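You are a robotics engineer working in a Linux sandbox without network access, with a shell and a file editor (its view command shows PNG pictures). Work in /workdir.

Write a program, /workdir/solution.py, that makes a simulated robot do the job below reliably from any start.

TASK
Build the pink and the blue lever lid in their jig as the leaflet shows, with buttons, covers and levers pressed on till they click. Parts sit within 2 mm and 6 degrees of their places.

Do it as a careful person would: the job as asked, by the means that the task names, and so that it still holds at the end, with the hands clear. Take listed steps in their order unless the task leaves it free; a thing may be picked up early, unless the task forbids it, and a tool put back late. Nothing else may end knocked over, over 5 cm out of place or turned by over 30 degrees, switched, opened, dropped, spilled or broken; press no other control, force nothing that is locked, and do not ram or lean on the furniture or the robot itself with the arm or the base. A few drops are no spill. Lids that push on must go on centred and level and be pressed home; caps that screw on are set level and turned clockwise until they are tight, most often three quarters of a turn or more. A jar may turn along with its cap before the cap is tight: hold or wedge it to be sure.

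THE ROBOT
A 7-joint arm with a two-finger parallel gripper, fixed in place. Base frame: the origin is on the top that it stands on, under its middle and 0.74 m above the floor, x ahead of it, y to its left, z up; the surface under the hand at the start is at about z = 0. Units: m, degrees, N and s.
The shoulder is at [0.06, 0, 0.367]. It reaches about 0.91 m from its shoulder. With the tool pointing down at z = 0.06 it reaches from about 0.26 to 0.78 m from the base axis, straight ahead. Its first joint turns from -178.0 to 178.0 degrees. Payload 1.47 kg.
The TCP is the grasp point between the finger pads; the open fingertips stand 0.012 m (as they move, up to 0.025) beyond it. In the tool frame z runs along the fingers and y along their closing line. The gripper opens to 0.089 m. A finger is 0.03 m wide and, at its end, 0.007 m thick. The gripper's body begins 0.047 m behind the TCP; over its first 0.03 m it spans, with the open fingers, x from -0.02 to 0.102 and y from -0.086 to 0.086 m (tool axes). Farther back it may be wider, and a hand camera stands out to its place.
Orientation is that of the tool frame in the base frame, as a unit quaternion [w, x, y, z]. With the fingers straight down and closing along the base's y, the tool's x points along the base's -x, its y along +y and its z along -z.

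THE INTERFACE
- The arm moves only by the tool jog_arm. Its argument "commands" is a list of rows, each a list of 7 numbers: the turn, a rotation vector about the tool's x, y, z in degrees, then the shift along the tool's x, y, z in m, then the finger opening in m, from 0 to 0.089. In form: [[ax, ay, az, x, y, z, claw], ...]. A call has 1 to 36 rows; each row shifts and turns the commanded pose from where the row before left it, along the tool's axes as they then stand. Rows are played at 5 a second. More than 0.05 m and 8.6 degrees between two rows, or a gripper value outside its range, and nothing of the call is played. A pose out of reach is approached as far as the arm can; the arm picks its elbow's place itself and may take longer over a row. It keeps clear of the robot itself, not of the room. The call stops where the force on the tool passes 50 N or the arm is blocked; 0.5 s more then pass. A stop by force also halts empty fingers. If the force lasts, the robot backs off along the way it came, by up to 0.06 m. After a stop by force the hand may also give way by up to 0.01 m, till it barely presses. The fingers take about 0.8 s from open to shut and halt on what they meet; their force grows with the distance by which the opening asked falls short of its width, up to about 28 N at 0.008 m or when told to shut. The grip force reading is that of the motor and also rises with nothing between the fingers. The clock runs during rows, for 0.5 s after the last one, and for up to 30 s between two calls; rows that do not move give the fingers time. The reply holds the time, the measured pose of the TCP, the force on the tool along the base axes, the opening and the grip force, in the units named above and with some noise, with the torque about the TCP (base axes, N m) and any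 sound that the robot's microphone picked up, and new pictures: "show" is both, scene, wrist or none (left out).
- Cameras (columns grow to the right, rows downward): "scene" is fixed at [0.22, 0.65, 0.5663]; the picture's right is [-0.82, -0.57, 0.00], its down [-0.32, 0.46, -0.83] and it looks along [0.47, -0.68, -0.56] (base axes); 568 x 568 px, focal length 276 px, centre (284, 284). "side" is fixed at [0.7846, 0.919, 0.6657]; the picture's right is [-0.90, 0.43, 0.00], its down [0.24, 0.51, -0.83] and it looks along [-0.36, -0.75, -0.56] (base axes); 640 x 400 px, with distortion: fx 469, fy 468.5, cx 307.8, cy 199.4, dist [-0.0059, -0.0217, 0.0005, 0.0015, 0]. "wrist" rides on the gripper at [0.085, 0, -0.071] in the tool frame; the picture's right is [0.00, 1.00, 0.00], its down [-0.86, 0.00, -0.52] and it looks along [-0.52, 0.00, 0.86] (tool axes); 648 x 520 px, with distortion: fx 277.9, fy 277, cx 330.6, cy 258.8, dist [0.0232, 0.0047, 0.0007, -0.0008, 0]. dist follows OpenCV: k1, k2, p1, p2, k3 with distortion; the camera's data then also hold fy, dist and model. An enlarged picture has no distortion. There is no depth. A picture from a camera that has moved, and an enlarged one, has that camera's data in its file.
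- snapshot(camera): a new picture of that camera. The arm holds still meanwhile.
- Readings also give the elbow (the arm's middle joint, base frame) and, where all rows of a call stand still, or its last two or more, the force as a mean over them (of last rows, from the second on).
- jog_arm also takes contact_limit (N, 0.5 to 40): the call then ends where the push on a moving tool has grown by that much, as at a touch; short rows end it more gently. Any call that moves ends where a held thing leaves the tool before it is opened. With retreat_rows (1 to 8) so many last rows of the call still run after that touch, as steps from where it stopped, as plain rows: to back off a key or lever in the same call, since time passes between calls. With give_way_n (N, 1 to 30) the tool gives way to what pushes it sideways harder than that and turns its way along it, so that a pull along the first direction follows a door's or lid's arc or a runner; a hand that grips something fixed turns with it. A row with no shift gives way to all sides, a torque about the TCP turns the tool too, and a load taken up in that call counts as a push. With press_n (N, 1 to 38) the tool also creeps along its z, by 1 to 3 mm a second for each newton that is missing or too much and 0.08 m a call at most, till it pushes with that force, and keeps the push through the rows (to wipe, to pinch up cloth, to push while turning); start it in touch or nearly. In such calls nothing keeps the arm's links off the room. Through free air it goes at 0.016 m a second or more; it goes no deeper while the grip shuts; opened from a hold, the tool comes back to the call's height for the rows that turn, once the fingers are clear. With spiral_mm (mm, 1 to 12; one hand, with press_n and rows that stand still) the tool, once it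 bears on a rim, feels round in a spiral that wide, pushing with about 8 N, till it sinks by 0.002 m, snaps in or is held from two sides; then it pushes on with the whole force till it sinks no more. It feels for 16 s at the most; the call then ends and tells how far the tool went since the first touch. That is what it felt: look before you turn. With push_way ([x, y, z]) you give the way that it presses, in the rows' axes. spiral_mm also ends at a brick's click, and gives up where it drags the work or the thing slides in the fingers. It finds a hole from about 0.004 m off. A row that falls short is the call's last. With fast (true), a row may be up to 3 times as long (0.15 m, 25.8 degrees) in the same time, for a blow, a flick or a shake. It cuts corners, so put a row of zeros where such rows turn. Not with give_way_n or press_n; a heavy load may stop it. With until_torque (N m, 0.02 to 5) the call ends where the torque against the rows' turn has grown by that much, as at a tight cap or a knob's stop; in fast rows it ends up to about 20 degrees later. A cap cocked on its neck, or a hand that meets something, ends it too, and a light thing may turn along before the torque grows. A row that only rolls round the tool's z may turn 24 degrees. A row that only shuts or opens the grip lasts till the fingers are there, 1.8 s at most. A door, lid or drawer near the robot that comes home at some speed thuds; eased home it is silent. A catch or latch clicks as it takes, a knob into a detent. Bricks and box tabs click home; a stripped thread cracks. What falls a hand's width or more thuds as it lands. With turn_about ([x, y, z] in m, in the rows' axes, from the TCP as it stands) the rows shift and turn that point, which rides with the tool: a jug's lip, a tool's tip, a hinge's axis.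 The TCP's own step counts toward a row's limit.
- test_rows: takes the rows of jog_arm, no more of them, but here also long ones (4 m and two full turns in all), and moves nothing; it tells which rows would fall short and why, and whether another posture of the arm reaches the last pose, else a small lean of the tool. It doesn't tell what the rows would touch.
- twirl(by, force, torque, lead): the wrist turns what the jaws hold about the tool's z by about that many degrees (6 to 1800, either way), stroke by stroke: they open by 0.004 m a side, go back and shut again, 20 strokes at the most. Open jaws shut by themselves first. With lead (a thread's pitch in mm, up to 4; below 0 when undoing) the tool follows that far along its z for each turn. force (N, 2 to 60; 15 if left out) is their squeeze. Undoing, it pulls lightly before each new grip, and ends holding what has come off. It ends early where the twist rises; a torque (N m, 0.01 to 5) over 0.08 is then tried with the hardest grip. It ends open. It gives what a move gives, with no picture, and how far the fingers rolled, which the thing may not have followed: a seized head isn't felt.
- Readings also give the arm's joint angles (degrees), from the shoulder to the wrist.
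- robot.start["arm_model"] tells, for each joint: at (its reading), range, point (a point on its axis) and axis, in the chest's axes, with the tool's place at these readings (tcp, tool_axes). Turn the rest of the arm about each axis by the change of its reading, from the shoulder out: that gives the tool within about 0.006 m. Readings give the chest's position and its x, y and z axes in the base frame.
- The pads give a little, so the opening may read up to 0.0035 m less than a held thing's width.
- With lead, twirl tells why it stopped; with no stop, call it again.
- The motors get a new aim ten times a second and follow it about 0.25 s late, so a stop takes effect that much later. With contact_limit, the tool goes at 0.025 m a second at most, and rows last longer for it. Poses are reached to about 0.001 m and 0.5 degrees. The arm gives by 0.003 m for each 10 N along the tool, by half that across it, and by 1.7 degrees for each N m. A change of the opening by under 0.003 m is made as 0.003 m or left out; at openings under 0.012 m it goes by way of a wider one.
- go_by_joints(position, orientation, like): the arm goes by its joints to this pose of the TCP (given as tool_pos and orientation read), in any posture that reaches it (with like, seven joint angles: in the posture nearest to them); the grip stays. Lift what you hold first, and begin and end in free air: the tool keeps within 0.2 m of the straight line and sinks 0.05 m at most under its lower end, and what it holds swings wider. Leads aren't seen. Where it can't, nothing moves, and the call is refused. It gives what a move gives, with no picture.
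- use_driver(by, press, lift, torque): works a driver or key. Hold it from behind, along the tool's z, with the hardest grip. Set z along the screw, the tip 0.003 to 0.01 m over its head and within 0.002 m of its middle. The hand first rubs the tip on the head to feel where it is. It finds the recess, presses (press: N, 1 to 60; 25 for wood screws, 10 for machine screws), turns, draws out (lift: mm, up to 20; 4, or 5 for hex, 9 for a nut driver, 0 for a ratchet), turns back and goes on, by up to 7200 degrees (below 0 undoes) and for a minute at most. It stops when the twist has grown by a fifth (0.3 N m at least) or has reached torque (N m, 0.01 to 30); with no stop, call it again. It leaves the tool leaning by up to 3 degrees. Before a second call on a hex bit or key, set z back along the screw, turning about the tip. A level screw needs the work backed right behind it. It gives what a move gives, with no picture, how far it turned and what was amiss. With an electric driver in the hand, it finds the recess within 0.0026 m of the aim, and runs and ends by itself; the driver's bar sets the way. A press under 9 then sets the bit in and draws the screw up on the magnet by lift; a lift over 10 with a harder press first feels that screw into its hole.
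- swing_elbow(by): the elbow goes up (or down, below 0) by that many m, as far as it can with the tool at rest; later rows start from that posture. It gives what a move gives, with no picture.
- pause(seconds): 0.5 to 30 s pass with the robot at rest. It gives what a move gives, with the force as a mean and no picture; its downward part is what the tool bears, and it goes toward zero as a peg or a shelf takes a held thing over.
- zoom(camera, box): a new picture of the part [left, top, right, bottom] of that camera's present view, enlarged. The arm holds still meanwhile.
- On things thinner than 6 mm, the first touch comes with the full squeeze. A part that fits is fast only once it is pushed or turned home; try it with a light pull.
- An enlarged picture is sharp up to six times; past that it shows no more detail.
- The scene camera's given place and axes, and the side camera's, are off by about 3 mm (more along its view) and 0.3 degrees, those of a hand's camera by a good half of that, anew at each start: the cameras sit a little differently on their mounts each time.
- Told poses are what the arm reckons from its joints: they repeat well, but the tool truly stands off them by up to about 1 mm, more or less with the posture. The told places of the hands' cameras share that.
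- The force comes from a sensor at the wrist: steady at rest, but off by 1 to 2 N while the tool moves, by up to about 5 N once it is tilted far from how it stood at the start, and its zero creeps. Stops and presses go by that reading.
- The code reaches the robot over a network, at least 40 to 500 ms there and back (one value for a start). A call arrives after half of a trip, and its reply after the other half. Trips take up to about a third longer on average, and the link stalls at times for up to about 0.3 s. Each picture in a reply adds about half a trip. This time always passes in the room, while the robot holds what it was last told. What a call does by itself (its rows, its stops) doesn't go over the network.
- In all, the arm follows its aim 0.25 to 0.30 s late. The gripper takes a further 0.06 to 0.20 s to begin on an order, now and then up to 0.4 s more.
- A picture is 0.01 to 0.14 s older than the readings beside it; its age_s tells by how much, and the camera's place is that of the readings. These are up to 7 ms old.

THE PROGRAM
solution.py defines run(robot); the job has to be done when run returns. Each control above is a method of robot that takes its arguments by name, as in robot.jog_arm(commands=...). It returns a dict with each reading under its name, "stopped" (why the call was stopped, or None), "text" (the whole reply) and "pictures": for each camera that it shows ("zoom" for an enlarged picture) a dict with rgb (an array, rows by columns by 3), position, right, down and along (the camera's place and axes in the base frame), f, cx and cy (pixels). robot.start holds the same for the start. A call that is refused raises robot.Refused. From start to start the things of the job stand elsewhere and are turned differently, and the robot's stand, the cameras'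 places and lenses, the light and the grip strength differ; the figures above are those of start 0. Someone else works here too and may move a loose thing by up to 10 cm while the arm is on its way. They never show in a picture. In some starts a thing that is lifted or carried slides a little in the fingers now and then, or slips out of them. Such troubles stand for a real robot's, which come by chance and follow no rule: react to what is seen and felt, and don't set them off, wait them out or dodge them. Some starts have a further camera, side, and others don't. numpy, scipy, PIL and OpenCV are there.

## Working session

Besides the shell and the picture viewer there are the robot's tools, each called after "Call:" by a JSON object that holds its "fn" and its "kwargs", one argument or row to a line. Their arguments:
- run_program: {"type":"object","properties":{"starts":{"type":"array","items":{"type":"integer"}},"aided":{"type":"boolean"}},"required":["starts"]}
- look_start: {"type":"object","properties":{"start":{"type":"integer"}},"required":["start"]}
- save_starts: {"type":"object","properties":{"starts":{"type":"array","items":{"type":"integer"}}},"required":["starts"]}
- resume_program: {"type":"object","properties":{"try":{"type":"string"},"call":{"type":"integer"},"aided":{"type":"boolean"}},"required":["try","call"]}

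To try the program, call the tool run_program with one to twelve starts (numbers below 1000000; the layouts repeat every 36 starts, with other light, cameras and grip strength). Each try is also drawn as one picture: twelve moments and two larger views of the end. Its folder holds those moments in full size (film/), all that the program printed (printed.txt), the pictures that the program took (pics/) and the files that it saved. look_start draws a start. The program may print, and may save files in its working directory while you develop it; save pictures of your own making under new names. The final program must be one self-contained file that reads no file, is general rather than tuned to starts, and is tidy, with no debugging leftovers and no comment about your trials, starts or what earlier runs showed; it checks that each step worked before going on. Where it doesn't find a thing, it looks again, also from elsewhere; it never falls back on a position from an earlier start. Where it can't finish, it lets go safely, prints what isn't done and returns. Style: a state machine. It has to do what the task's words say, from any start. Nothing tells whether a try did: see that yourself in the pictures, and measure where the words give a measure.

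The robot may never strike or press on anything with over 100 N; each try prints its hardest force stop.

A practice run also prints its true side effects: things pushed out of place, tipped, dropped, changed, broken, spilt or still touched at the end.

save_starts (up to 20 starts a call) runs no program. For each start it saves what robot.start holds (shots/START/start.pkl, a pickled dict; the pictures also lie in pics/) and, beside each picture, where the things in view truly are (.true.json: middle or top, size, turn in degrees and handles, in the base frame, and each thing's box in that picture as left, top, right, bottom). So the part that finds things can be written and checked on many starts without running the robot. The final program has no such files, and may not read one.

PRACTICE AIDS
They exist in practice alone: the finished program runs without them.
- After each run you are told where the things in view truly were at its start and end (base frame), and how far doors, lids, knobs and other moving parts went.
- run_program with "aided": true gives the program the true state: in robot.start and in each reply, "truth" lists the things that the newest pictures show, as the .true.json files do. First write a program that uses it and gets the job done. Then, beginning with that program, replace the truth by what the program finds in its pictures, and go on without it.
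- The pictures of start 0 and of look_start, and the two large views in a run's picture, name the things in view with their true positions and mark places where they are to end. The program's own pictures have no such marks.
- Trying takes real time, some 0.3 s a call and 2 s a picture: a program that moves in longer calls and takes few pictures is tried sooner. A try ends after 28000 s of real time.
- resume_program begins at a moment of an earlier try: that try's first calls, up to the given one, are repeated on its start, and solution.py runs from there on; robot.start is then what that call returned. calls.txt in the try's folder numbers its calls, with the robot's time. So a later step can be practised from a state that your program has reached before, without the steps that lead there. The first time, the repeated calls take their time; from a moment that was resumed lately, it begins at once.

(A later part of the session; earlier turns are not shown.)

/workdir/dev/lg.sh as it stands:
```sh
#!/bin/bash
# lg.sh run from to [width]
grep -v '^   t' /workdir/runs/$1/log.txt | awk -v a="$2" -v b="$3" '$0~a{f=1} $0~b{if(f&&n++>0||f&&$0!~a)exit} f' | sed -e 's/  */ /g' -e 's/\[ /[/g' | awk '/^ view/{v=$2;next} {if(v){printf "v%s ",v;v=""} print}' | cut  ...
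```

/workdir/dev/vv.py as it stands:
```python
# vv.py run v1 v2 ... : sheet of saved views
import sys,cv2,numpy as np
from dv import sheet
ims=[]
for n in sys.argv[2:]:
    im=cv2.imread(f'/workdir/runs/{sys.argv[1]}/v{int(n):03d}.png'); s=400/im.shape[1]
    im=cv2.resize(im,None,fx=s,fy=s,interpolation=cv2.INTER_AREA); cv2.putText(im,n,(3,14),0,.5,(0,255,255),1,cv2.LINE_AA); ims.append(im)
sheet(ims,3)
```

Call:
{"fn": "run_program", "kwargs": {
  "starts": [83,84,85,86,87,88,89,90,91,92,93,94]
}}

```text
start 83: the program ran to its end; ended at 326 s after 210 calls; force stops 0; side effects: none; picture: runs/060_start83/film.png
truly, at the start (base frame, m): lid valve middle [0.453, 0.0, 0.023], turned 87.0 degrees; valve seal middle [0.523, 0.467, 0.006], turned -129.0 degrees; lid stopper middle [0.482, 0.342, 0.012], turned 47.0 degrees; valve spring middle [0.509, 0.012, 0.008], turned -52.0 degrees; lid valve middle [0.306, 0.281, 0.023], turned 70.0 degrees; valve seal middle [0.345, 0.014, 0.006], turned 32.0 degrees; lid stopper middle [0.407, -0.06, 0.012], turned 113.0 degrees; valve button middle [0.535, 0.271, 0.006], turned -89.0 degrees; lid cover middle [0.582, 0.151, 0.014], turned -21.0 degrees; lid lever middle [0.487, 0.139, 0.005], turned -12.0 degrees; valve button middle [0.319, -0.035, 0.006], turned 117.0 degrees; lid cover middle [0.222, -0.065, 0.014], turned -150.0 degrees; lid lever middle [0.372, -0.003, 0.005], turned -118.0 degrees; leaflet middle [0.558, -0.119, 0.133], turned -135.0 degrees
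truly, at the end (base frame, m): lid valve middle [0.374, 0.141, 0.035], turned 112.0 degrees; valve seal middle [0.523, 0.467, 0.006], turned -129.0 degrees; lid stopper middle [0.482, 0.342, 0.012], turned 47.0 degrees; valve spring middle [0.509, 0.012, 0.008], turned -52.0 degrees; lid valve middle [0.298, 0.064, 0.035], turned 35.0 degrees; valve seal middle [0.374, 0.141, 0.022], turned 58.0 degrees; lid stopper middle [0.407, -0.06, 0.012], turned 113.0 degrees; valve button middle [0.535, 0.271, 0.006], turned -89.0 degrees; lid cover middle [0.582, 0.151, 0.014], turned -21.0 degrees; lid lever middle [0.487, 0.139, 0.005], turned -12.0 degrees; valve button middle [0.319, -0.035, 0.006], turned 117.0 degrees; lid cover middle [0.222, -0.065, 0.014], turned -150.0 degrees; lid lever middle [0.372, -0.003, 0.005], turned -118.0 degrees
seal of the blue lid: the fingers met something on their way down
seal of the blue lid: the fingers met something on their way down
seal of the blue lid: the fingers met something on their way down
seal of the blue lid: the fingers met something on their way down
seal of the blue lid: the fingers met something on their way down
seal of the blue lid: the fingers met something on their way down
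seal of the blue lid: the fingers met something on their way down
Not done: seal of the blue lid, stopper of the pink lid, stopper of the blue lid, spring of the pink lid, spring of the blue lid, button of the pink lid, button of the blue lid, cover of the pink lid, cover of the blue lid, lever of the pink lid, lever of the blue lid

start 84: the program ran to its end; ended at 709 s after 487 calls; force stops 0; side effects: none; picture: runs/060_start84/film.png
truly, at the start (base frame, m): lid valve middle [0.533, 0.128, 0.023], turned -149.0 degrees; valve seal middle [0.599, 0.345, 0.006], turned 2.0 degrees; lid stopper middle [0.497, 0.278, 0.012], turned -169.0 degrees; valve spring middle [0.685, 0.421, 0.008], turned 162.0 degrees; lid valve middle [0.464, 0.101, 0.023], turned 146.0 degrees; valve seal middle [0.303, 0.016, 0.006], turned -135.0 degrees; lid stopper middle [0.362, -0.047, 0.012], turned -136.0 degrees; valve spring middle [0.195, -0.007, 0.008], turned 6.0 degrees; valve button middle [0.607, 0.161, 0.006], turned 146.0 degrees; lid cover middle [0.366, 0.336, 0.014], turned 171.0 degrees; lid lever middle [0.747, 0.372, 0.005], turned 43.0 degrees; valve button middle [0.45, -0.008, 0.006], turned 23.0 degrees; lid cover middle [0.331, -0.117, 0.014], turned -43.0 degrees; lid lever middle [0.264, -0.248, 0.005], turned 69.0 degrees; leaflet middle [0.523, -0.142, 0.133], turned -137.0 degrees
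truly, at the end (base frame, m): lid valve middle [0.332, 0.099, 0.035], turned -142.0 degrees; valve seal middle [0.41, 0.177, 0.022], turned -4.0 degrees; lid stopper middle [0.409, 0.177, 0.032], turned -177.0 degrees; valve spring middle [0.331, 0.1, 0.041], turned 170.0 degrees; lid valve middle [0.41, 0.177, 0.035], turned 157.0 degrees; valve seal middle [0.332, 0.099, 0.022], turned -98.0 degrees; lid stopper middle [0.331, 0.099, 0.032], turned -113.0 degrees; valve spring middle [0.41, 0.177, 0.041], turned 32.0 degrees; valve button middle [0.332, 0.099, 0.056], turned 154.0 degrees; lid cover middle [0.411, 0.176, 0.052], turned -47.0 degrees; lid lever middle [0.396, 0.191, 0.063], turned -47.0 degrees; valve button middle [0.41, 0.177, 0.056], turned 44.0 degrees; lid cover middle [0.333, 0.098, 0.052], turned -45.0 degrees; lid lever middle [0.317, 0.113, 0.063], turned -45.0 degrees; leaflet middle [0.523, -0.142, 0.133], turned -137.0 degrees
seal of the pink lid: the fingers did not close on it
seal of the pink lid: it is no longer where it was
cover of the blue lid: it did not click
Both lids are built.

start 85: the program ran to its end; ended at 757 s after 495 calls; force stops 1, the hardest at 50 N; side effects: none; picture: runs/060_start85/film.png
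truly, at the start (base frame, m): lid valve middle [0.496, 0.485, 0.023], turned 79.0 degrees; valve seal middle [0.665, 0.521, 0.006], turned -154.0 degrees; lid stopper middle [0.434, 0.182, 0.012], turned -28.0 degrees; valve spring middle [0.592, 0.45, 0.008], turned -115.0 degrees; lid valve middle [0.249, 0.1, 0.023], turned 145.0 degrees; valve seal middle [0.177, 0.025, 0.006], turned -157.0 degrees; lid stopper middle [0.34, 0.07, 0.012], turned 32.0 degrees; valve spring middle [0.182, 0.227, 0.008], turned 66.0 degrees; valve button middle [0.483, 0.229, 0.006], turned -44.0 degrees; lid cover middle [0.568, 0.266, 0.014], turned 41.0 degrees; lid lever middle [0.717, 0.32, 0.005], turned 9.0 degrees; valve button middle [0.375, 0.127, 0.006], turned -5.0 degrees; lid cover middle [0.262, 0.001, 0.014], turned -44.0 degrees; lid lever middle [0.292, -0.085, 0.005], turned 70.0 degrees; leaflet middle [0.568, 0.053, 0.133], turned -133.0 degrees
truly, at the end (base frame, m): lid valve middle [0.297, 0.205, 0.035], turned 66.0 degrees; valve seal middle [0.374, 0.283, 0.022], turned 135.0 degrees; lid stopper middle [0.374, 0.283, 0.032], turned -14.0 degrees; valve spring middle [0.296, 0.206, 0.041], turned -103.0 degrees; lid valve middle [0.374, 0.283, 0.035], turned 158.0 degrees; valve seal middle [0.296, 0.205, 0.022], turned 159.0 degrees; lid stopper middle [0.297, 0.206, 0.032], turned 58.0 degrees; valve spring middle [0.374, 0.282, 0.041], turned 41.0 degrees; valve button middle [0.297, 0.205, 0.056], turned -31.0 degrees; lid cover middle [0.376, 0.281, 0.052], turned -45.0 degrees; lid lever middle [0.36, 0.296, 0.063], turned -45.0 degrees; valve button middle [0.374, 0.283, 0.056], turned 9.0 degrees; lid cover middle [0.298, 0.204, 0.052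], turned -45.0 degrees; lid lever middle [0.283, 0.219, 0.063], turned -45.0 degrees; leaflet middle [0.568, 0.053, 0.133], turned -133.0 degrees
seal of the pink lid: a move ended early (the held thing left the tool; the commanded pose is now the measured one)
Both lids are built.

start 86: the program ran to its end; ended at 601 s after 423 calls; force stops 0; side effects: none; picture: runs/060_start86/film.png
truly, at the start (base frame, m): lid valve middle [0.42, 0.258, 0.023], turned -151.0 degrees; valve seal middle [0.499, 0.453, 0.006], turned 10.0 degrees; lid stopper middle [0.185, 0.475, 0.012], turned 126.0 degrees; valve spring middle [0.354, 0.239, 0.008], turned -177.0 degrees; lid valve middle [0.398, -0.026, 0.023], turned 58.0 degrees; valve seal middle [0.423, 0.155, 0.006], turned -62.0 degrees; lid stopper middle [0.28, -0.117, 0.012], turned 167.0 degrees; valve spring middle [0.324, 0.038, 0.008], turned 141.0 degrees; valve button middle [0.307, 0.289, 0.006], turned -170.0 degrees; lid cover middle [0.41, 0.594, 0.014], turned -110.0 degrees; lid lever middle [0.306, 0.335, 0.005], turned -166.0 degrees; valve button middle [0.326, -0.041, 0.006], turned -68.0 degrees; lid cover middle [0.375, -0.283, 0.014], turned 22.0 degrees; lid lever middle [0.474, -0.113, 0.005], turned -108.0 degrees; leaflet middle [0.575, 0.158, 0.133], turned -89.0 degrees
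truly, at the end (base frame, m): lid valve middle [0.264, 0.215, 0.035], turned -146.0 degrees; valve seal middle [0.265, 0.105, 0.022], turned -13.0 degrees; lid stopper middle [0.264, 0.215, 0.032], turned 95.0 degrees; lid valve middle [0.265, 0.105, 0.035], turned 76.0 degrees; valve seal middle [0.265, 0.216, 0.022], turned -47.0 degrees; lid stopper middle [0.265, 0.104, 0.032], turned -137.0 degrees; valve spring middle [0.265, 0.105, 0.041], turned 150.0 degrees; valve button middle [0.264, 0.215, 0.056], turned -173.0 degrees; lid cover middle [0.266, 0.215, 0.052], turned -1.0 degrees; lid lever middle [0.245, 0.216, 0.063], turned -1.0 degrees; valve button middle [0.265, 0.105, 0.056], turned -13.0 degrees; lid cover middle [0.267, 0.104, 0.052], turned -1.0 degrees; lid lever middle [0.246, 0.104, 0.063], turned 0.0 degrees; leaflet middle [0.575, 0.158, 0.133], turned -89.0 degrees
Both lids are built.

start 87: the program ran to its end; ended at 622 s after 471 calls; force stops 0; side effects: none; picture: runs/060_start87/film.png
truly, at the start (base frame, m): lid valve middle [0.44, -0.017, 0.023], turned -31.0 degrees; valve seal middle [0.635, 0.253, 0.006], turned -75.0 degrees; lid stopper middle [0.567, 0.061, 0.012], turned 26.0 degrees; valve spring middle [0.374, -0.04, 0.008], turned 123.0 degrees; lid valve middle [0.513, 0.009, 0.023], turned -148.0 degrees; valve seal middle [0.477, -0.068, 0.006], turned -111.0 degrees; lid stopper middle [0.408, -0.105, 0.012], turned 152.0 degrees; valve spring middle [0.294, -0.105, 0.008], turned 36.0 degrees; valve button middle [0.723, 0.134, 0.006], turned -24.0 degrees; lid cover middle [0.406, 0.299, 0.014], turned 175.0 degrees; lid lever middle [0.67, 0.124, 0.005], turned -33.0 degrees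; valve button middle [0.303, -0.065, 0.006], turned -69.0 degrees; lid cover middle [0.34, -0.19, 0.014], turned -36.0 degrees; lid lever middle [0.236, -0.305, 0.005], turned 83.0 degrees; leaflet middle [0.593, -0.155, 0.133], turned -135.0 degrees
truly, at the end (base frame, m): lid valve middle [0.41, 0.106, 0.035], turned -18.0 degrees; valve seal middle [0.333, 0.028, 0.022], turned -86.0 degrees; lid stopper middle [0.409, 0.106, 0.032], turned 30.0 degrees; lid valve middle [0.333, 0.029, 0.035], turned -134.0 degrees; valve seal middle [0.409, 0.106, 0.022], turned -87.0 degrees; lid stopper middle [0.333, 0.029, 0.032], turned -179.0 degrees; valve button middle [0.333, 0.029, 0.056], turned -30.0 degrees; lid cover middle [0.411, 0.105, 0.052], turned -47.0 degrees; lid lever middle [0.396, 0.121, 0.063], turned -47.0 degrees; valve button middle [0.41, 0.106, 0.056], turned -34.0 degrees; lid cover middle [0.334, 0.028, 0.052], turned -45.0 degrees; lid lever middle [0.319, 0.043, 0.063], turned -45.0 degrees; leaflet middle [0.593, -0.155, 0.133], turned -135.0 degrees
Both lids are built.

start 88: the program ran to its end; ended at 788 s after 535 calls; force stops 0; side effects: none; picture: runs/060_start88/film.png
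truly, at the start (base frame, m): lid valve middle [0.727, 0.295, 0.023], turned 170.0 degrees; valve seal middle [0.618, 0.462, 0.006], turned 53.0 degrees; lid stopper middle [0.484, 0.23, 0.012], turned 111.0 degrees; valve spring middle [0.557, 0.334, 0.008], turned -150.0 degrees; lid valve middle [0.358, 0.078, 0.023], turned -73.0 degrees; valve seal middle [0.203, -0.229, 0.006], turned -94.0 degrees; lid stopper middle [0.454, 0.087, 0.012], turned 100.0 degrees; valve spring middle [0.278, 0.026, 0.008], turned 87.0 degrees; valve button middle [0.559, 0.251, 0.006], turned -31.0 degrees; lid cover middle [0.453, 0.429, 0.014], turned 124.0 degrees; lid lever middle [0.582, 0.441, 0.005], turned -14.0 degrees; valve button middle [0.27, -0.128, 0.006], turned 22.0 degrees; lid cover middle [0.313, -0.047, 0.014], turned 149.0 degrees; lid lever middle [0.229, 0.114, 0.012], turned -110.0 degrees; leaflet middle [0.558, -0.049, 0.133], turned -135.0 degrees
truly, at the end (base frame, m): lid valve middle [0.297, 0.135, 0.035], turned 178.0 degrees; valve seal middle [0.374, 0.212, 0.022], turned 43.0 degrees; lid stopper middle [0.374, 0.212, 0.032], turned 112.0 degrees; valve spring middle [0.296, 0.135, 0.041], turned -139.0 degrees; lid valve middle [0.374, 0.212, 0.035], turned -63.0 degrees; valve seal middle [0.297, 0.135, 0.022], turned -3.0 degrees; lid stopper middle [0.297, 0.135, 0.032], turned 123.0 degrees; valve spring middle [0.374, 0.212, 0.041], turned 101.0 degrees; valve button middle [0.374, 0.212, 0.056], turned -29.0 degrees; lid cover middle [0.375, 0.211, 0.052], turned -48.0 degrees; lid lever middle [0.36, 0.226, 0.063], turned -48.0 degrees; valve button middle [0.297, 0.135, 0.056], turned 89.0 degrees; lid cover middle [0.298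, 0.134, 0.052], turned -38.0 degrees; lid lever middle [0.281, 0.147, 0.063], turned -38.0 degrees; leaflet middle [0.558, -0.049, 0.133], turned -135.0 degrees
Not seen in its place: cover of the blue lid, lever of the blue lid

start 89: the program ran to its end; ended at 946 s after 689 calls; force stops 0; side effects: none; picture: runs/060_start89/film.png
truly, at the start (base frame, m): lid valve middle [0.482, -0.105, 0.023], turned -10.0 degrees; valve seal middle [0.708, 0.31, 0.006], turned -27.0 degrees; lid stopper middle [0.503, 0.14, 0.012], turned 99.0 degrees; valve spring middle [0.577, 0.189, 0.008], turned 33.0 degrees; lid valve middle [0.132, -0.381, 0.023], turned -47.0 degrees; valve seal middle [0.406, -0.191, 0.006], turned -34.0 degrees; lid stopper middle [0.553, 0.013, 0.012], turned 57.0 degrees; valve spring middle [0.359, -0.428, 0.008], turned 162.0 degrees; valve button middle [0.647, 0.165, 0.006], turned 46.0 degrees; lid cover middle [0.778, 0.075, 0.014], turned -106.0 degrees; lid lever middle [0.582, 0.106, 0.005], turned 150.0 degrees; valve button middle [0.358, -0.147, 0.006], turned 24.0 degrees; lid cover middle [0.274, -0.2, 0.014], turned -55.0 degrees; lid lever middle [0.318, -0.356, 0.005], turned -40.0 degrees; leaflet middle [0.593, -0.225, 0.133], turned -135.0 degrees
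truly, at the end (base frame, m): lid valve middle [0.41, 0.036, 0.035], turned 2.0 degrees; valve seal middle [0.332, -0.042, 0.022], turned -44.0 degrees; lid stopper middle [0.41, 0.036, 0.032], turned 82.0 degrees; valve spring middle [0.41, 0.035, 0.041], turned 19.0 degrees; lid valve middle [0.333, -0.042, 0.035], turned 23.0 degrees; valve seal middle [0.41, 0.036, 0.022], turned 3.0 degrees; lid stopper middle [0.332, -0.042, 0.032], turned 42.0 degrees; valve spring middle [0.332, -0.042, 0.041], turned -159.0 degrees; valve button middle [0.41, 0.036, 0.056], turned 33.0 degrees; lid cover middle [0.411, 0.034, 0.052], turned -46.0 degrees; lid lever middle [0.396, 0.05, 0.063], turned -46.0 degrees; valve button middle [0.333, -0.042, 0.056], turned -71.0 degrees; lid cover middle [0.334, -0.043, 0.052], turned -45.0 degrees; lid lever middle [0.319, -0.028, 0.063], turned -45.0 degrees; leaflet middle [0.593, -0.225, 0.133], turned -135.0 degrees
button of the pink lid: it slipped out of the fingers
button of the blue lid: it slipped out of the fingers
button of the blue lid: it cannot be taken in a way that leads to its seat
Both lids are built.

start 90: the program ran to its end; ended at 711 s after 447 calls; force stops 0; side effects: none; picture: runs/060_start90/film.png
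truly, at the start (base frame, m): lid valve middle [0.476, 0.336, 0.023], turned 17.0 degrees; valve seal middle [0.658, 0.326, 0.006], turned -25.0 degrees; lid stopper middle [0.587, 0.096, 0.012], turned -145.0 degrees; valve spring middle [0.575, 0.208, 0.008], turned -110.0 degrees; lid valve middle [0.447, 0.241, 0.023], turned -128.0 degrees; valve seal middle [0.547, -0.029, 0.006], turned -33.0 degrees; lid stopper middle [0.472, -0.069, 0.012], turned 47.0 degrees; valve spring middle [0.446, -0.164, 0.008], turned 129.0 degrees; valve button middle [0.675, 0.246, 0.006], turned 47.0 degrees; lid cover middle [0.686, 0.146, 0.014], turned 108.0 degrees; lid lever middle [0.622, 0.015, 0.005], turned -104.0 degrees; valve button middle [0.405, -0.125, 0.006], turned -115.0 degrees; lid cover middle [0.327, -0.139, 0.014], turned -44.0 degrees; lid lever middle [0.399, -0.054, 0.005], turned -107.0 degrees; leaflet middle [0.682, -0.119, 0.133], turned -134.0 degrees
truly, at the end (base frame, m): lid valve middle [0.438, 0.064, 0.035], turned -5.0 degrees; valve seal middle [0.438, 0.064, 0.022], turned -39.0 degrees; lid stopper middle [0.515, 0.142, 0.032], turned -141.0 degrees; valve spring middle [0.515, 0.142, 0.041], turned -112.0 degrees; lid valve middle [0.516, 0.142, 0.035], turned -140.0 degrees; valve seal middle [0.516, 0.142, 0.022], turned -6.0 degrees; lid stopper middle [0.438, 0.064, 0.032], turned 55.0 degrees; valve spring middle [0.438, 0.064, 0.041], turned 153.0 degrees; valve button middle [0.438, 0.064, 0.056], turned 31.0 degrees; lid cover middle [0.517, 0.14, 0.052], turned -46.0 degrees; lid lever middle [0.502, 0.156, 0.063], turned -46.0 degrees; valve button middle [0.516, 0.142, 0.056], turned -77.0 degrees; lid cover middle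 [0.439, 0.063, 0.052], turned -45.0 degrees; lid lever middle [0.424, 0.078, 0.063], turned -45.0 degrees; leaflet middle [0.682, -0.119, 0.133], turned -134.0 degrees
Both lids are built.

start 91: the program ran to its end; ended at 785 s after 448 calls; force stops 0; side effects: none; picture: runs/060_start91/film.png
truly, at the start (base frame, m): lid valve middle [0.549, 0.387, 0.023], turned -91.0 degrees; valve seal middle [0.355, 0.251, 0.006], turned -92.0 degrees; lid stopper middle [0.504, 0.04, 0.012], turned 149.0 degrees; valve spring middle [0.664, 0.34, 0.008], turned -20.0 degrees; lid valve middle [0.289, 0.148, 0.023], turned -31.0 degrees; valve seal middle [0.282, -0.069, 0.006], turned 37.0 degrees; lid stopper middle [0.558, 0.225, 0.012], turned 164.0 degrees; valve spring middle [0.364, -0.057, 0.008], turned -130.0 degrees; valve button middle [0.518, 0.322, 0.006], turned 159.0 degrees; lid cover middle [0.601, 0.117, 0.014], turned -141.0 degrees; lid lever middle [0.629, 0.299, 0.005], turned 92.0 degrees; valve button middle [0.269, -0.352, 0.006], turned 94.0 degrees; lid cover middle [0.471, -0.053, 0.014], turned -34.0 degrees; lid lever middle [0.286, -0.162, 0.005], turned -180.0 degrees; leaflet middle [0.593, -0.155, 0.133], turned -135.0 degrees
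truly, at the end (base frame, m): lid valve middle [0.332, 0.029, 0.035], turned -137.0 degrees; valve seal middle [0.332, 0.029, 0.022], turned -141.0 degrees; lid stopper middle [0.41, 0.107, 0.032], turned 162.0 degrees; valve spring middle [0.332, 0.029, 0.041], turned -55.0 degrees; lid valve middle [0.41, 0.106, 0.035], turned -45.0 degrees; valve seal middle [0.409, 0.106, 0.022], turned 73.0 degrees; lid stopper middle [0.332, 0.029, 0.032], turned 145.0 degrees; valve spring middle [0.409, 0.107, 0.041], turned -101.0 degrees; valve button middle [0.41, 0.106, 0.056], turned 145.0 degrees; lid cover middle [0.411, 0.105, 0.052], turned -45.0 degrees; lid lever middle [0.396, 0.121, 0.063], turned -45.0 degrees; valve button middle [0.332, 0.029, 0.056], turned 157.0 degrees; lid cover middle [0.334, 0.027, 0.052], turned -44.0 degrees; lid lever middle [0.318, 0.042, 0.063], turned -44.0 degrees; leaflet middle [0.593, -0.155, 0.133], turned -135.0 degrees
seal of the blue lid: the fingers did not close on it
seal of the blue lid: it is no longer where it was
Both lids are built.

start 92: the program ran to its end; ended at 715 s after 529 calls; force stops 0; side effects: none; picture: runs/060_start92/film.png
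truly, at the start (base frame, m): lid valve middle [0.749, 0.262, 0.023], turned -123.0 degrees; valve seal middle [0.455, 0.161, 0.006], turned -52.0 degrees; lid stopper middle [0.198, 0.183, 0.012], turned 169.0 degrees; valve spring middle [0.373, 0.322, 0.008], turned 35.0 degrees; lid valve middle [0.273, -0.148, 0.023], turned -75.0 degrees; valve seal middle [0.138, -0.169, 0.006], turned 28.0 degrees; lid stopper middle [0.372, -0.03, 0.012], turned -57.0 degrees; valve spring middle [0.257, -0.091, 0.008], turned 113.0 degrees; valve button middle [0.534, 0.089, 0.006], turned 165.0 degrees; lid cover middle [0.504, 0.386, 0.014], turned 13.0 degrees; lid lever middle [0.671, 0.132, 0.005], turned -168.0 degrees; valve button middle [0.295, -0.274, 0.006], turned -118.0 degrees; lid cover middle [0.134, -0.344, 0.014], turned -2.0 degrees; lid lever middle [0.19, -0.266, 0.006], turned 142.0 degrees; leaflet middle [0.519, -0.142, 0.133], turned -133.0 degrees
truly, at the end (base frame, m): lid valve middle [0.262, 0.028, 0.035], turned -70.0 degrees; valve seal middle [0.34, 0.106, 0.022], turned -55.0 degrees; lid stopper middle [0.339, 0.106, 0.032], turned 133.0 degrees; valve spring middle [0.261, 0.028, 0.041], turned -4.0 degrees; lid valve middle [0.34, 0.106, 0.035], turned -21.0 degrees; valve seal middle [0.262, 0.028, 0.022], turned 101.0 degrees; lid stopper middle [0.262, 0.028, 0.032], turned 16.0 degrees; valve spring middle [0.34, 0.106, 0.041], turned 163.0 degrees; valve button middle [0.34, 0.106, 0.056], turned -179.0 degrees; lid cover middle [0.341, 0.105, 0.052], turned -46.0 degrees; lid lever middle [0.326, 0.12, 0.063], turned -45.0 degrees; valve button middle [0.262, 0.028, 0.056], turned -33.0 degrees; lid cover middle [0.264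, 0.027, 0.052], turned -46.0 degrees; lid lever middle [0.248, 0.042, 0.063], turned -46.0 degrees; leaflet middle [0.519, -0.142, 0.133], turned -133.0 degrees
stopper of the blue lid: the fingers did not close on it
stopper of the blue lid: it is no longer where it was
lever of the blue lid: it did not click
lever of the blue lid: it did not click
lever of the blue lid: it did not click
Both lids are built.

start 93: the program ran to its end; ended at 1388 s after 768 calls; force stops 0; side effects: none; picture: runs/060_start93/film.png
truly, at the start (base frame, m): lid valve middle [0.673, 0.221, 0.023], turned -179.0 degrees; valve seal middle [0.487, 0.244, 0.006], turned 24.0 degrees; lid stopper middle [0.353, 0.212, 0.012], turned 71.0 degrees; valve spring middle [0.629, 0.023, 0.008], turned -28.0 degrees; lid valve middle [0.104, -0.372, 0.023], turned -117.0 degrees; valve seal middle [0.233, -0.368, 0.006], turned -96.0 degrees; lid stopper middle [0.245, -0.251, 0.012], turned -56.0 degrees; valve button middle [0.546, 0.124, 0.006], turned 7.0 degrees; lid cover middle [0.549, 0.022, 0.014], turned 42.0 degrees; lid lever middle [0.496, 0.095, 0.005], turned 33.0 degrees; valve button middle [0.165, -0.425, 0.006], turned 28.0 degrees; lid cover middle [0.337, -0.12, 0.014], turned -10.0 degrees; lid lever middle [0.251, -0.143, 0.005], turned -51.0 degrees; leaflet middle [0.522, -0.225, 0.133], turned -135.0 degrees
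truly, at the end (base frame, m): lid valve middle [0.262, -0.043, 0.035], turned -21.0 degrees; valve seal middle [0.262, -0.043, 0.022], turned -12.0 degrees; lid stopper middle [0.339, 0.036, 0.032], turned 3.0 degrees; valve spring middle [0.339, 0.035, 0.041], turned -30.0 degrees; lid valve middle [0.339, 0.035, 0.035], turned -31.0 degrees; valve seal middle [0.339, 0.035, 0.022], turned -22.0 degrees; lid stopper middle [0.262, -0.043, 0.032], turned -9.0 degrees; valve button middle [0.262, -0.043, 0.056], turned -70.0 degrees; lid cover middle [0.34, 0.034, 0.052], turned -46.0 degrees; lid lever middle [0.325, 0.05, 0.063], turned -46.0 degrees; valve button middle [0.339, 0.035, 0.056], turned 115.0 degrees; lid cover middle [0.263, -0.044, 0.052], turned -45.0 degrees; lid lever middle [0.248, -0.029, 0.063], turned -45.0 degrees; leaflet middle [0.522, -0.225, 0.133], turned -135.0 degrees
seal of the pink lid: the fingers did not close on it
seal of the pink lid: it is no longer where it was
stopper of the pink lid: a move ended early (the held thing left the tool; the commanded pose is now the measured one)
button of the pink lid: a move ended early (the held thing left the tool; the commanded pose is now the measured one)
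button of the blue lid: a move ended early (the held thing left the tool; the commanded pose is now the measured one)
button of the blue lid: it cannot be taken in a way that leads to its seat
Both lids are built.

start 94: the program ran to its end; ended at 830 s after 547 calls; force stops 0; side effects: none; picture: runs/060_start94/film.png
truly, at the start (base frame, m): lid valve middle [0.844, 0.113, 0.023], turned -45.0 degrees; valve seal middle [0.514, 0.427, 0.006], turned 21.0 degrees; lid stopper middle [0.593, 0.114, 0.012], turned -89.0 degrees; valve spring middle [0.564, -0.003, 0.008], turned -132.0 degrees; lid valve middle [0.375, -0.238, 0.023], turned 153.0 degrees; valve seal middle [0.231, -0.017, 0.006], turned -17.0 degrees; lid stopper middle [0.53, 0.042, 0.012], turned -33.0 degrees; valve spring middle [0.344, -0.018, 0.008], turned -21.0 degrees; valve button middle [0.483, 0.308, 0.006], turned 95.0 degrees; lid cover middle [0.738, 0.437, 0.014], turned 138.0 degrees; lid lever middle [0.658, 0.312, 0.005], turned -156.0 degrees; lid cover middle [0.462, -0.037, 0.014], turned -6.0 degrees; lid lever middle [0.331, 0.055, 0.005], turned -45.0 degrees; leaflet middle [0.664, -0.084, 0.133], turned -135.0 degrees
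truly, at the end (base frame, m): lid valve middle [0.402, 0.099, 0.035], turned -74.0 degrees; valve seal middle [0.481, 0.177, 0.022], turned -5.0 degrees; lid stopper middle [0.48, 0.177, 0.032], turned -74.0 degrees; lid valve middle [0.481, 0.177, 0.035], turned -158.0 degrees; valve seal middle [0.402, 0.099, 0.022], turned 14.0 degrees; lid stopper middle [0.402, 0.099, 0.032], turned -18.0 degrees; valve button middle [0.481, 0.177, 0.056], turned 80.0 degrees; lid cover middle [0.482, 0.176, 0.052], turned -44.0 degrees; lid lever middle [0.466, 0.191, 0.063], turned -44.0 degrees; lid cover middle [0.404, 0.098, 0.052], turned -45.0 degrees; lid lever middle [0.388, 0.113, 0.063], turned -45.0 degrees; leaflet middle [0.665, -0.086, 0.133], turned -135.0 degrees
seal of the pink lid: the fingers did not close on it
seal of the pink lid: it is no longer where it was
lever of the pink lid: a move ended early (the held thing left the tool; the commanded pose is now the measured one)
Both lids are built.
```

```bash
cd /workdir/dev && ./lg.sh 060_start83 'STATE choose seal blue' 'zzzz' 200 | grep -v "^STATE recover" | head -40; awk '/STATE choose seal blue/{f=1} f' ../runs/060_start83/log.txt | grep -A4 "STATE grasp" | sed -e 's/  */ /g' | cut -c1-230 | head -24
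```

```text
STATE choose seal blue 350 s call 134
plan seal [523.7 467. 0. 0. 0. 0. ] [45.2 658.1 29.4 -0. 0. -25.2] open 28 cost 0.1 True
STATE approach seal blue 350 s call 134
v31  seen seal orange [523.3 468.1 0. 0. 0. 0. ] (788, 0.97, 1.0, 0.4) w4.0; doubts
v32  lies [523.2 468.5 0. 0. 0. -0. ] 0.37 36; [527.6 467. 11. 0. 180. -0. ] 0.28 -9;
plan seal [523.2 468.5 0. 0. 0. -0. ] [45.3 658.8 29.4 -0. 0. -25.3] open 28 cost 0.0 True
STATE grasp seal blue 357 s call 143
TROUBLE the fingers met something on their way down 
STATE choose seal blue 360 s call 147
plan seal [523.2 468.5 0. 0. 0. -0. ] [45.3 658.8 29.4 -0. 0. -55.3] open 28 cost 0.3 True
STATE approach seal blue 361 s call 147
v33  seen seal orange [523.1 468.9 0. 0. 0. 0. ] (787, 0.97, 1.0, 0.4) w4.0; doubts
v34  lies [523.4 469.9 0. 0. 0. 0. ] 0.33 16; [527.5 467.8 11. 0. 180. -0. ] 0.27 -10;
plan seal [523.4 469.9 0. 0. 0. 0. ] [45.4 660. 29.4 -0. 0. -55.4] open 28 cost 0.0 True
STATE grasp seal blue 365 s call 154
TROUBLE the fingers met something on their way down 
STATE choose seal blue 369 s call 158
plan seal [523.4 469.9 0. 0. 0. 0. ] [45.4 660. 29.4 -0. 0. -85.4] open 28 cost 0.3 True
STATE approach seal blue 370 s call 158
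v35  seen seal orange [523.1 469.7 0. 0. 0. 0. ] (786, 0.97, 1.0, 0.42) w4.0; doubts
v36  lies [523.6 470.2 0. 0. 0. -0. ] 0.36 31; [526.5 466.6 11. -0. 180. 0. ] 0.26 -15;
plan seal [523.6 470.2 0. 0. 0. -0. ] [45.4 660.3 29.4 -0. 0. -85.4] open 28 cost 0.0 True
STATE grasp seal blue 375 s call 165
TROUBLE the fingers met something on their way down 
STATE choose seal blue 379 s call 168
plan seal [523.6 470.2 0. 0. 0. -0. ] [45.4 660.3 29.4 0. 0. -115.4] open 28 cost 0.3 True
STATE approach seal blue 380 s call 168
v37  seen seal orange [523.2 470.1 0. 0. 0. 0. ] (789, 0.97, 1.0, 0.41) w4.0; doubts
v38  lies [523.7 470.4 0. 0. 0. -0. ] 0.37 39; [522.9 465.7 11. -0. 180. 0. ] 0.28 -9;
plan seal [523.7 470.4 0. 0. 0. -0. ] [45.4 660.6 29.4 0. 0. -115.4] open 28 cost 0.0 True
STATE grasp seal blue 386 s call 175
TROUBLE the fingers met something on their way down 
STATE choose seal blue 389 s call 178
plan seal [523.7 470.4 0. 0. 0. -0. ] [45.4 660.6 29.4 0. 0. -145.4] open 28 cost 1.0 True
STATE approach seal blue 390 s call 178
v39  seen seal orange [523.6 470.3 0. 0. 0. 0. ] (785, 0.97, 1.0, 0.42) w4.0; doubts
v40  lies [524. 470.3 0. 0. 0. 0. ] 0.40 57; [520.9 467. 11. 0. 180. -0. ] 0.27 -12;
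plan seal [524. 470.3 0. 0. 0. 0. ] [45.4 660.7 29.4 0. 0. -145.4] open 28 cost 0.6 True
STATE grasp seal blue 395 s call 185
TROUBLE the fingers met something on their way down 
STATE grasp seal blue 357 s call 143
 t236.0 [ 45.3 658.8 89.4 0.1 -0.1 -25.5] J [45. 55. 1. 75. -1. 51. 26.] F [0. 0.1 0.1] g27.9 
 t239.5 [ 45.3 659.7 33.3 0.1 -0.1 -25.5] J [45. 62. 1. 72. -1. 46. 26.] F [-0.3 0.1 0.3] g27.9 stopped in row 11: the force on the tool changed by as much as was asked; the commanded pose now lies on the row's line, as far along 
 t240.6 [ 45.3 658.9 93.7 0.1 -0.1 -25.5] J [45. 54. 1. 75. -1. 51. 26.] F [ 0.1 0.2 -0.1] g27.9 
TROUBLE the fingers met something on their way down 
--
STATE grasp seal blue 365 s call 154
 t249.4 [ 45.3 660.4 88.8 0.1 -0.1 -55.1] J [48. 55. -4. 74. 5. 51. 53.] F [ 0. 0.1 -0.2] g27.9 
 t252.8 [ 45.3 660.3 33.1 0.1 -0.1 -55.1] J [48. 62. -4. 72. 5. 46. 53.] F [-0.2 0.1 0.6] g27.5 stopped in row 11: the force on the tool changed by as much as was asked; the commanded pose now lies on the row's line, as far along 
 t254.6 [ 45.4 660.3 92.2 0.1 -0.1 -55.2] J [48. 55. -4. 75. 4. 51. 53.] F [ 0.3 -0.2 -0.2] g27.9 
TROUBLE the fingers met something on their way down 
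--
STATE grasp seal blue 375 s call 165
 t266.3 [ 45.4 660.7 33.2 -0. 0.1 -85.3] J [51. 62. -9. 71. 11. 47. 80.] F [0.3 0.6 0.6] g27.9 stopped in row 11: the force on the tool changed by as much as was asked; the commanded pose now lies on the row's line, as far along a
 t267.5 [ 45.4 660.5 93. -0. 0.1 -85.3] J [ 52. 55. -10. 74. 10. 52. 80.] F [ 0.2 0.2 -0.1] g27.9 
TROUBLE the fingers met something on their way down 
STATE recover seal blue 378 s call 167
--
STATE grasp seal blue 386 s call 175
 t279.8 [ 45.4 660.5 33.3 0. -0. -115.3] J [ 55. 63. -14. 71. 16. 48. 107.] F [-0.5 -0.6 1.2] g27.5 stopped in row 12: the force on the tool changed by as much as was asked; the commanded pose now lies on the row's line, as far al
 t281.0 [ 45.4 659.8 92.6 0.1 0. -115.3] J [ 55. 56. -15. 74. 15. 52. 107.] F [0.4 0.6 0. ] g27.9 
TROUBLE the fingers met something on their way down 
STATE recover seal blue 389 s call 177
--
```

```bash
cd /workdir/dev && ./lg.sh 060_start88 'STATE choose cover pink' 'zzzz' 200 | head -90
```

```text
STATE choose cover pink 547 s call 280
plan cover [454.7 425.9 -0. 0. 0. 123.4] [47.2 580.6 30.8 -0. -0. 56.3] open 74 cost 0.0 True
STATE approach cover pink 547 s call 280
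v49  seen cover pink [455. 426.5 0. 0. 0. 123.6] (3101, 0.86, 1.0, 0.67) w3.9; doubts
plan cover [455. 426.5 0. 0. 0. 123.6] [47.2 581.3 30.8 -0. -0. 56.4] open 74 cost 0.0 True
STATE grasp cover pink 552 s call 285
grasped 59.8 [-0.1 -0.5 -0.5 0. -0. 0.2]
STATE carry cover pink 557 s call 288
STATE line_up cover pink 568 s call 291
v50 held [-0.1 0.2 4. ] [-0. 0.9 0.8] 0.45
base stopper [-1.2 -1. 0. ] [0. 0. 0.] 0.55
STATE insert cover pink 570 s call 293
insert 0 height 40.0 off [0.4 0.8 1.5 -0.1 -0.1 0.1]
STATE release cover pink 576 s call 295
v51 seated [-0.1 -0.3 0.6 0.1 -0. -0.6] 0.60 572
STATE press cover pink 581 s call 299
pressed 1 force 21.5 [0.9 0. -0.6]
STATE next_step cover pink 602 s call 312
STATE choose cover blue 602 s call 312
plan cover [315.1 -47.9 -0. 0. 0. 149.3] [-10.6 259.5 30.8 -0. -0. 9.9] open 74 cost 0.0 True
STATE approach cover blue 602 s call 312
v52  seen cover blue [314.9 -48.2 0. 0. 0. 149.4] (3242, 0.89, 1.0, 0.61) w3.8; doubts
plan cover [314.9 -48.2 0. 0. 0. 149.4] [-10.7 259.4 30.8 -0. -0. 10.1] open 74 cost 0.0 True
STATE grasp cover blue 607 s call 317
grasped 59.8 [0.3 -0.5 -0.6 0. 0. -0. ]
STATE carry cover blue 613 s call 320
STATE line_up cover blue 622 s call 323
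v53 held [-0.6 0.3 -2.5] [0.2 2.8 0.7] 0.43
base stopper [-0.5 0.2 0. ] [0. 0. -0.] 0.59
STATE insert cover blue 624 s call 325
insert 0 height 39.8 off [0.3 0.4 1.3 0.1 -0. 0.2]
STATE release cover blue 631 s call 328
v54 seated [0.7 -0.1 0.5 0. -0.1 -0.9] 0.60 432
STATE press cover blue 634 s call 332
pressed 1 force 20.5 [0.1 0.1 -0.8]
STATE next_step cover blue 653 s call 344
STATE choose lever pink 653 s call 344
STATE inspect lever pink 653 s call 344
v55  seen lever pale [227.3 114.1 3.5 2.1 1.1 -109.3] (982, 0.95, 0.75, 0.7) w1.2; doubts
v56  stereo [228.8 114.1 10.2 9.4 0.3 -110.4] 0.68; [40. 68. 68. 22. 13. 27. 21. 26. 26. 36. 52. 52.]
STATE choose lever pink 663 s call 352
plan lever [584.6 440.3 -3.7 -1.5 -7. -14. ] [41.9 669.2 27. 0. -0. 124. ] open 31.8 cost 1.8 True
STATE approach lever pink 663 s call 352
v57  seen lever pale [583.5 439.8 1.9 -0.1 -5.4 -13.5] (810, 0.89, 1.0, 0.65) w4.0; doubts
v58  stereo [582.8 440. 2.8 -0.8 -4.7 -13.5] 0.63; [63. 61. 47. 20. 16. 20. 18. 19. 19. 46. 41. 34.]
plan lever [582.8 440. 2.8 -0.8 -4.7 -13.5] [42. 667.5 27.9 0. -0. 124.5] open 31.8 cost 1.1 True
STATE grasp lever pink 674 s call 361
grasped 18.0 [-0.1 0.7 0.5 -0. -0.1 -0.1]
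STATE carry lever pink 678 s call 365
STATE line_up lever pink 682 s call 367
v59 held [-0.3 0.2 0.1] [-0.1 -0.1 0.5] 0.53
base cover [-0.2 0.2 0. ] [0. 0. -0.5] 0.54
STATE insert lever pink 684 s call 369
hook at 2.9 [-1.2 0.3 3.9]
insert 0 height 65.2 off [-1.4 0. 4. 0. -0.1 -0.1]
STATE carry lever pink 700 s call 378
STATE line_up lever pink 701 s call 379
v60 held [-0. -0. -0.] [0. -0.1 -0.3] 0.52
base cover [0.3 -0.1 0. ] [0. 0. -1.8] 0.55
STATE insert lever pink 703 s call 381
hook at 5.2 [-0.4 0.1 6.2]
insert 1 height 71.7 off [0.3 0.1 10.5 0.1 8.1 0.1]
STATE carry lever pink 714 s call 388
STATE line_up lever pink 715 s call 389
v61 held [0.2 0.2 0. ] [-0. 2.7 -0.1] 0.57
base cover [0.6 -0. 0. ] [0. 0. 0.3] 0.55
STATE insert lever pink 717 s call 391
hook at 8.6 [-0.8 -0.7 9.6]
insert 2 height 74.9 off [-0.1 -0.6 13.7 0.1 7.7 -0.1]
STATE carry lever pink 724 s call 398
STATE line_up lever pink 725 s call 399
v62 held [0.1 0.1 -0.1] [0.1 -0.1 0.1] 0.58
base cover [-0.7 -0.3 0. ] [0. 0. -0.4] 0.54
STATE insert lever pink 727 s call 401
hook at 8.7 [-0.2 -0. 9.7]
insert 3 height 75.3 off [0.5 -0.1 14.1 0.1 8.3 0.2]
STATE carry lever pink 731 s call 405
STATE line_up lever pink 733 s call 406
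v63 held [0.1 0. -0.1] [-0. -0.3 0.1] 0.58
base cover [0.6 0.3 0. ] [0. 0. -0.] 0.54
STATE insert lever pink 735 s call 408
hook at 0.3 [-0.5 0.6 1.3]
insert 4 height 62.3 off [-0.6 0.8 1.1 0. 0.1 -0.1]
STATE release lever pink 747 s call 413
v64 seated [-1.2 -0.3 -0.3 0. -5.8 0.8] 0.51 249
STATE press lever pink 750 s call 417
pressed 1 force 28.3 [0.3 0.5 -1.1]
STATE next_step lever pink 780 s call 433
STATE choose lever blue 780 s call 433
plan lever [228.8 114.1 10.2 9.4 0.3 -110.4] [31.8 193. 37. -8.5 11.1 37.4] open 28 cost 18.9 False
```

```bash
cd /workdir/dev && ./lg.sh 060_start88 'STATE choose lever blue' 'zzzz' 200 | grep -v "^STATE" | head -60; ./lg.sh 060_start83 'STATE find_bench' 'STATE choose seal blue' 170 | grep -v "^STATE\|seen" | head -40
```

```text
plan lever [228.8 114.1 10.2 9.4 0.3 -110.4] [31.8 193. 37. -8.5 11.1 37.4] open 28 cost 18.9 False
v65  seen lever pale [228.9 113.4 8.7 8.1 1.9 -110.2] (580, 0.95, 0.64, 0.72) w1.1; doubts
v66  stereo [229.3 114.4 10. 8.9 1.3 -110.4] 0.68; [35. 68. 68. 19. 21. 18. 15. 21. 16. 26. 47. 42.]
plan lever [229.3 114.4 10. 8.9 1.3 -110.4] [31.8 193.6 36.8 -8.5 11.1 37.4] open 28 cost 18.9 False
grasped 13.899999999999999 [-0.8 -0.5 0.3 -0. -0.1 0. ]
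 way Turnover(lean=np.float64(-21.040406057918776), roll=0, tilt=0, cost=0)
v67  seen lever pale [243.3 262.7 2.2 -0.6 -3.5 -34.6] (1162, 0.97, 1.0, 0.86) w3.2; doubts
v68  stereo [243.5 262.6 2.9 -1.6 -4.7 -34.6] 0.69; [69. 66. 66. 26. 32. 32. 27. 29. 28. 55. 54. 53.]
plan lever [243.5 262.6 2.9 -1.6 -4.7 -34.6] [59.9 321.4 27.9 -0. -0. 85.4] open 31.8 cost 1.7 True
v69  seen lever pale [244. 262.7 2.2 -2.2 -5.1 -34.5] (837, 0.92, 1.0, 0.76) w4.0; doubts
v70  stereo [243.7 262.9 3. -1.4 -4.8 -34.6] 0.70; [70. 66. 66. 15. 19. 19. 20. 13. 20. 45. 44. 42.]
plan lever [243.7 262.9 3. -1.4 -4.8 -34.6] [59.9 321.8 28. -0. -0. 85.5] open 31.8 cost 1.0 True
grasped 18.0 [-0. -0.2 0.2 0. 0.1 0.1]
v71 held [-0. 0.2 -0. ] [-0. 0.2 -0.4] 0.55
base cover [-0.1 0.6 0. ] [0. 0. -0.] 0.55
hook at 8.1 [-1.1 -0.4 9.1]
insert 0 height 74.5 off [-0.3 -0.4 13.3 -0.1 8. -0. ]
v72 held [0.2 0.2 0. ] [0. -1.3 0.6] 0.59
base cover [0.6 -0.3 0. ] [0. 0. -0.2] 0.55
hook at 4.0 [0.3 0.1 5. ]
insert 1 height 70.4 off [1. 0.1 9.2 -0.1 7.9 0. ]
v73 held [0.2 0.2 0.1] [0.1 2.6 0.3] 0.58
base cover [-0.9 -0.2 0. ] [0. 0. 8.] 0.53
hook at 9.4 [-0.8 0.1 10.4]
insert 2 height 75.7 off [-0.1 0.2 14.5 -0.1 7.7 -0.2]
v74 held [-0.1 -0. 0.1] [0.1 -0.2 -0. ] 0.58
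base cover [0.2 0.2 0. ] [0. 0. 0.2] 0.55
hook at 8.6 [0.6 0.3 9.6]
insert 3 height 75.0 off [1.3 0.3 13.8 -0.1 7.8 0.1]
v75 held [-0. 0. 0.1] [0.1 -1.8 0.1] 0.59
base cover [-0.1 -0.5 0. ] [0. 0. -0.] 0.54
hook at 0.7 [-0.5 0.8 1.7]
insert 4 height 62.5 off [-0.5 0.7 1.3 -0.3 0.1 -0.1]
v76 seated [0.3 0.8 -0.3 0. -0.9 -0.2] 0.60 235
pressed 1 force 24.8 [0.5 0.9 -1.1]
v78 last pink cover [-0.6 -0.8 38.5 0. 0. -3.2] 0.58
last pink lever [-20.8 -0.3 61.2 0. 0. -3.1] 0.48
last blue cover [-0.7 0.1 38.5 0. 0. 8.3] 0.59
last blue lever [-20. -2.4 61.2 0. 0. 7.1] 0.56
leaflet [555.5 -116.7 0. 0. 0. 45. ] 0.6394557049554005
v4 jig [337.8 103.3 0. 0. 0. 45. ] 0.5882715661983083 0.45086735 [2.4 0. -1.6 0.1 0.1 0. ]
plan valve [451.9 -1.7 0. 0. 0. 0. ] [-0.3 391.9 48.7 -0. -0. 0.3] open 21 cost 0.0 True
plan valve [454.6 -0.6 -0. 0. 0. 0. ] [-0.1 394.6 48.7 -0. -0. 0.1] open 21 cost 0.0 True
grasped 6.8 [0.9 0.2 0.4 -0.2 0. -0. ]
v23 held [0.5 -0.2 0. ] [-0.2 0.2 0. ] 0.56
base jig [0.3 0.4 0. ] [0. 0. 0.] 0.49
insert 0 height 11.6 off [0.3 0. -0.4 0.1 0.1 70. ]
v24 seated [0.3 -0.1 0.1 -0.2 0.1 -0. ] 0.68 231
plan valve [308. 281.9 0. 0. 0. 0. ] [48.7 375.5 48.7 -0. -0. 1.3] open 21 cost 0.0 True
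plan valve [307.6 282.1 0. 0. 0. 0. ] [48.7 375.4 48.7 -0. -0. 1.3] open 21 cost 0.0 True
grasped 6.8 [0.4 0.7 0.1 0. 0.3 0.1]
v26 held [-0.1 -0.2 0.3] [-0.1 0.4 0. ] 0.56
base jig [0.2 -0.2 0. ] [0. 0. 0.] 0.49
rub at 17.0
insert 0 height 10.5 off [-0.2 0.3 -1.5 0.1 0.1 10.2]
v27 seated [0.2 0.4 -0.1 -0.1 0.2 0. ] 0.67 223
plan seal [346.2 13.6 0. 0. 0. 0. ] [2.7 286.6 29.4 -0. 0. -32.7] open 28 cost 2.1 True
plan seal [348. 14.4 0. 0. 0. 0. ] [2.9 288.4 29.4 -0. 0. -32.9] open 28 cost 1.0 True
grasped 14.1 [0.2 -0.7 -0.9 0.1 -0. 0.3]
v29 held [0.3 0.1 0.2] [0.1 0.8 -0. ] 0.47
base valve [-0.1 0.2 0. ] [0. 0. -0.] 0.63
insert 0 height 16.6 off [-0.3 -0.5 0.3 -0.2 -0.2 69.9]
v30 seated [-0.5 -0.9 0.1 -0.1 0. -0. ] 0.69 240
```

```bash
cd /workdir/dev && python3 vv.py 060_start83 31 32 35 36 39 40; grep -h "^plan seal\|^grasped" ../runs/0[345]*_start{47,11}/log.txt | sed -e 's/  */ /g' | head -20
```

```text
grasped 6.8999999999999995 [ 0.1 -0.1 0.3 0.1 0.2 -0. ]
grasped 6.8999999999999995 [0.1 0.3 0.4 0.1 0. 0.1]
plan seal [345.8 14.7 0. 0. 0. 0. ] [ 2.9 286.2 29.4 -0. 0. -32.9] open 28 cost 2.3 True
plan seal [345.2 14.4 0. 0. 0. 0. ] [ 2.9 285.5 29.4 -0. 0. -32.9] open 28 cost 2.2 True
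grasped 13.899999999999999 [ 0.2 0.5 -0.4 -0.1 0. 0. ]
plan seal [521.2 466.9 0. 0. 0. 0. ] [ 45.3 656.3 29.4 -0. 0. -25.3] open 28 cost 0.1 True
plan seal [522.8 466.9 0. 0. 0. 0. ] [ 45.2 657.4 29.4 -0. 0. -25.2] open 28 cost 0.0 True
grasped 13.5 [ 0.1 0.5 -0.6 0. 0. 0.2]
grasped 50.8 [ 0. 0.5 0.2 0. -0.1 -0. ]
grasped 50.5 [ 0.5 -0.1 -0.1 -0.1 -0.1 0.1]
grasped 12.5 [ 0.8 0.3 0.5 0.2 0. -0.2]
grasped 12.5 [ 0.2 -0.3 0.7 0.1 0.1 0.1]
grasped 13.899999999999999 [-0.2 0.2 0.6 0. 0. -0.1]
grasped 13.5 [ 0.3 0.4 0.4 -0.2 -0.2 0.1]
grasped 59.7 [-0.2 -0.1 0.1 -0. 0.2 -0.1]
grasped 60.1 [ 0.1 -0. 0.4 -0.2 0.1 0.1]
grasped 18.2 [-0.1 -0.3 0. 0. -0. -0. ]
grasped 18.2 [ 0.2 0.6 -0.8 -0.1 -0.1 -0. ]grep: ../runs/0[345]*_start11/log.txt: No such file or directory
```

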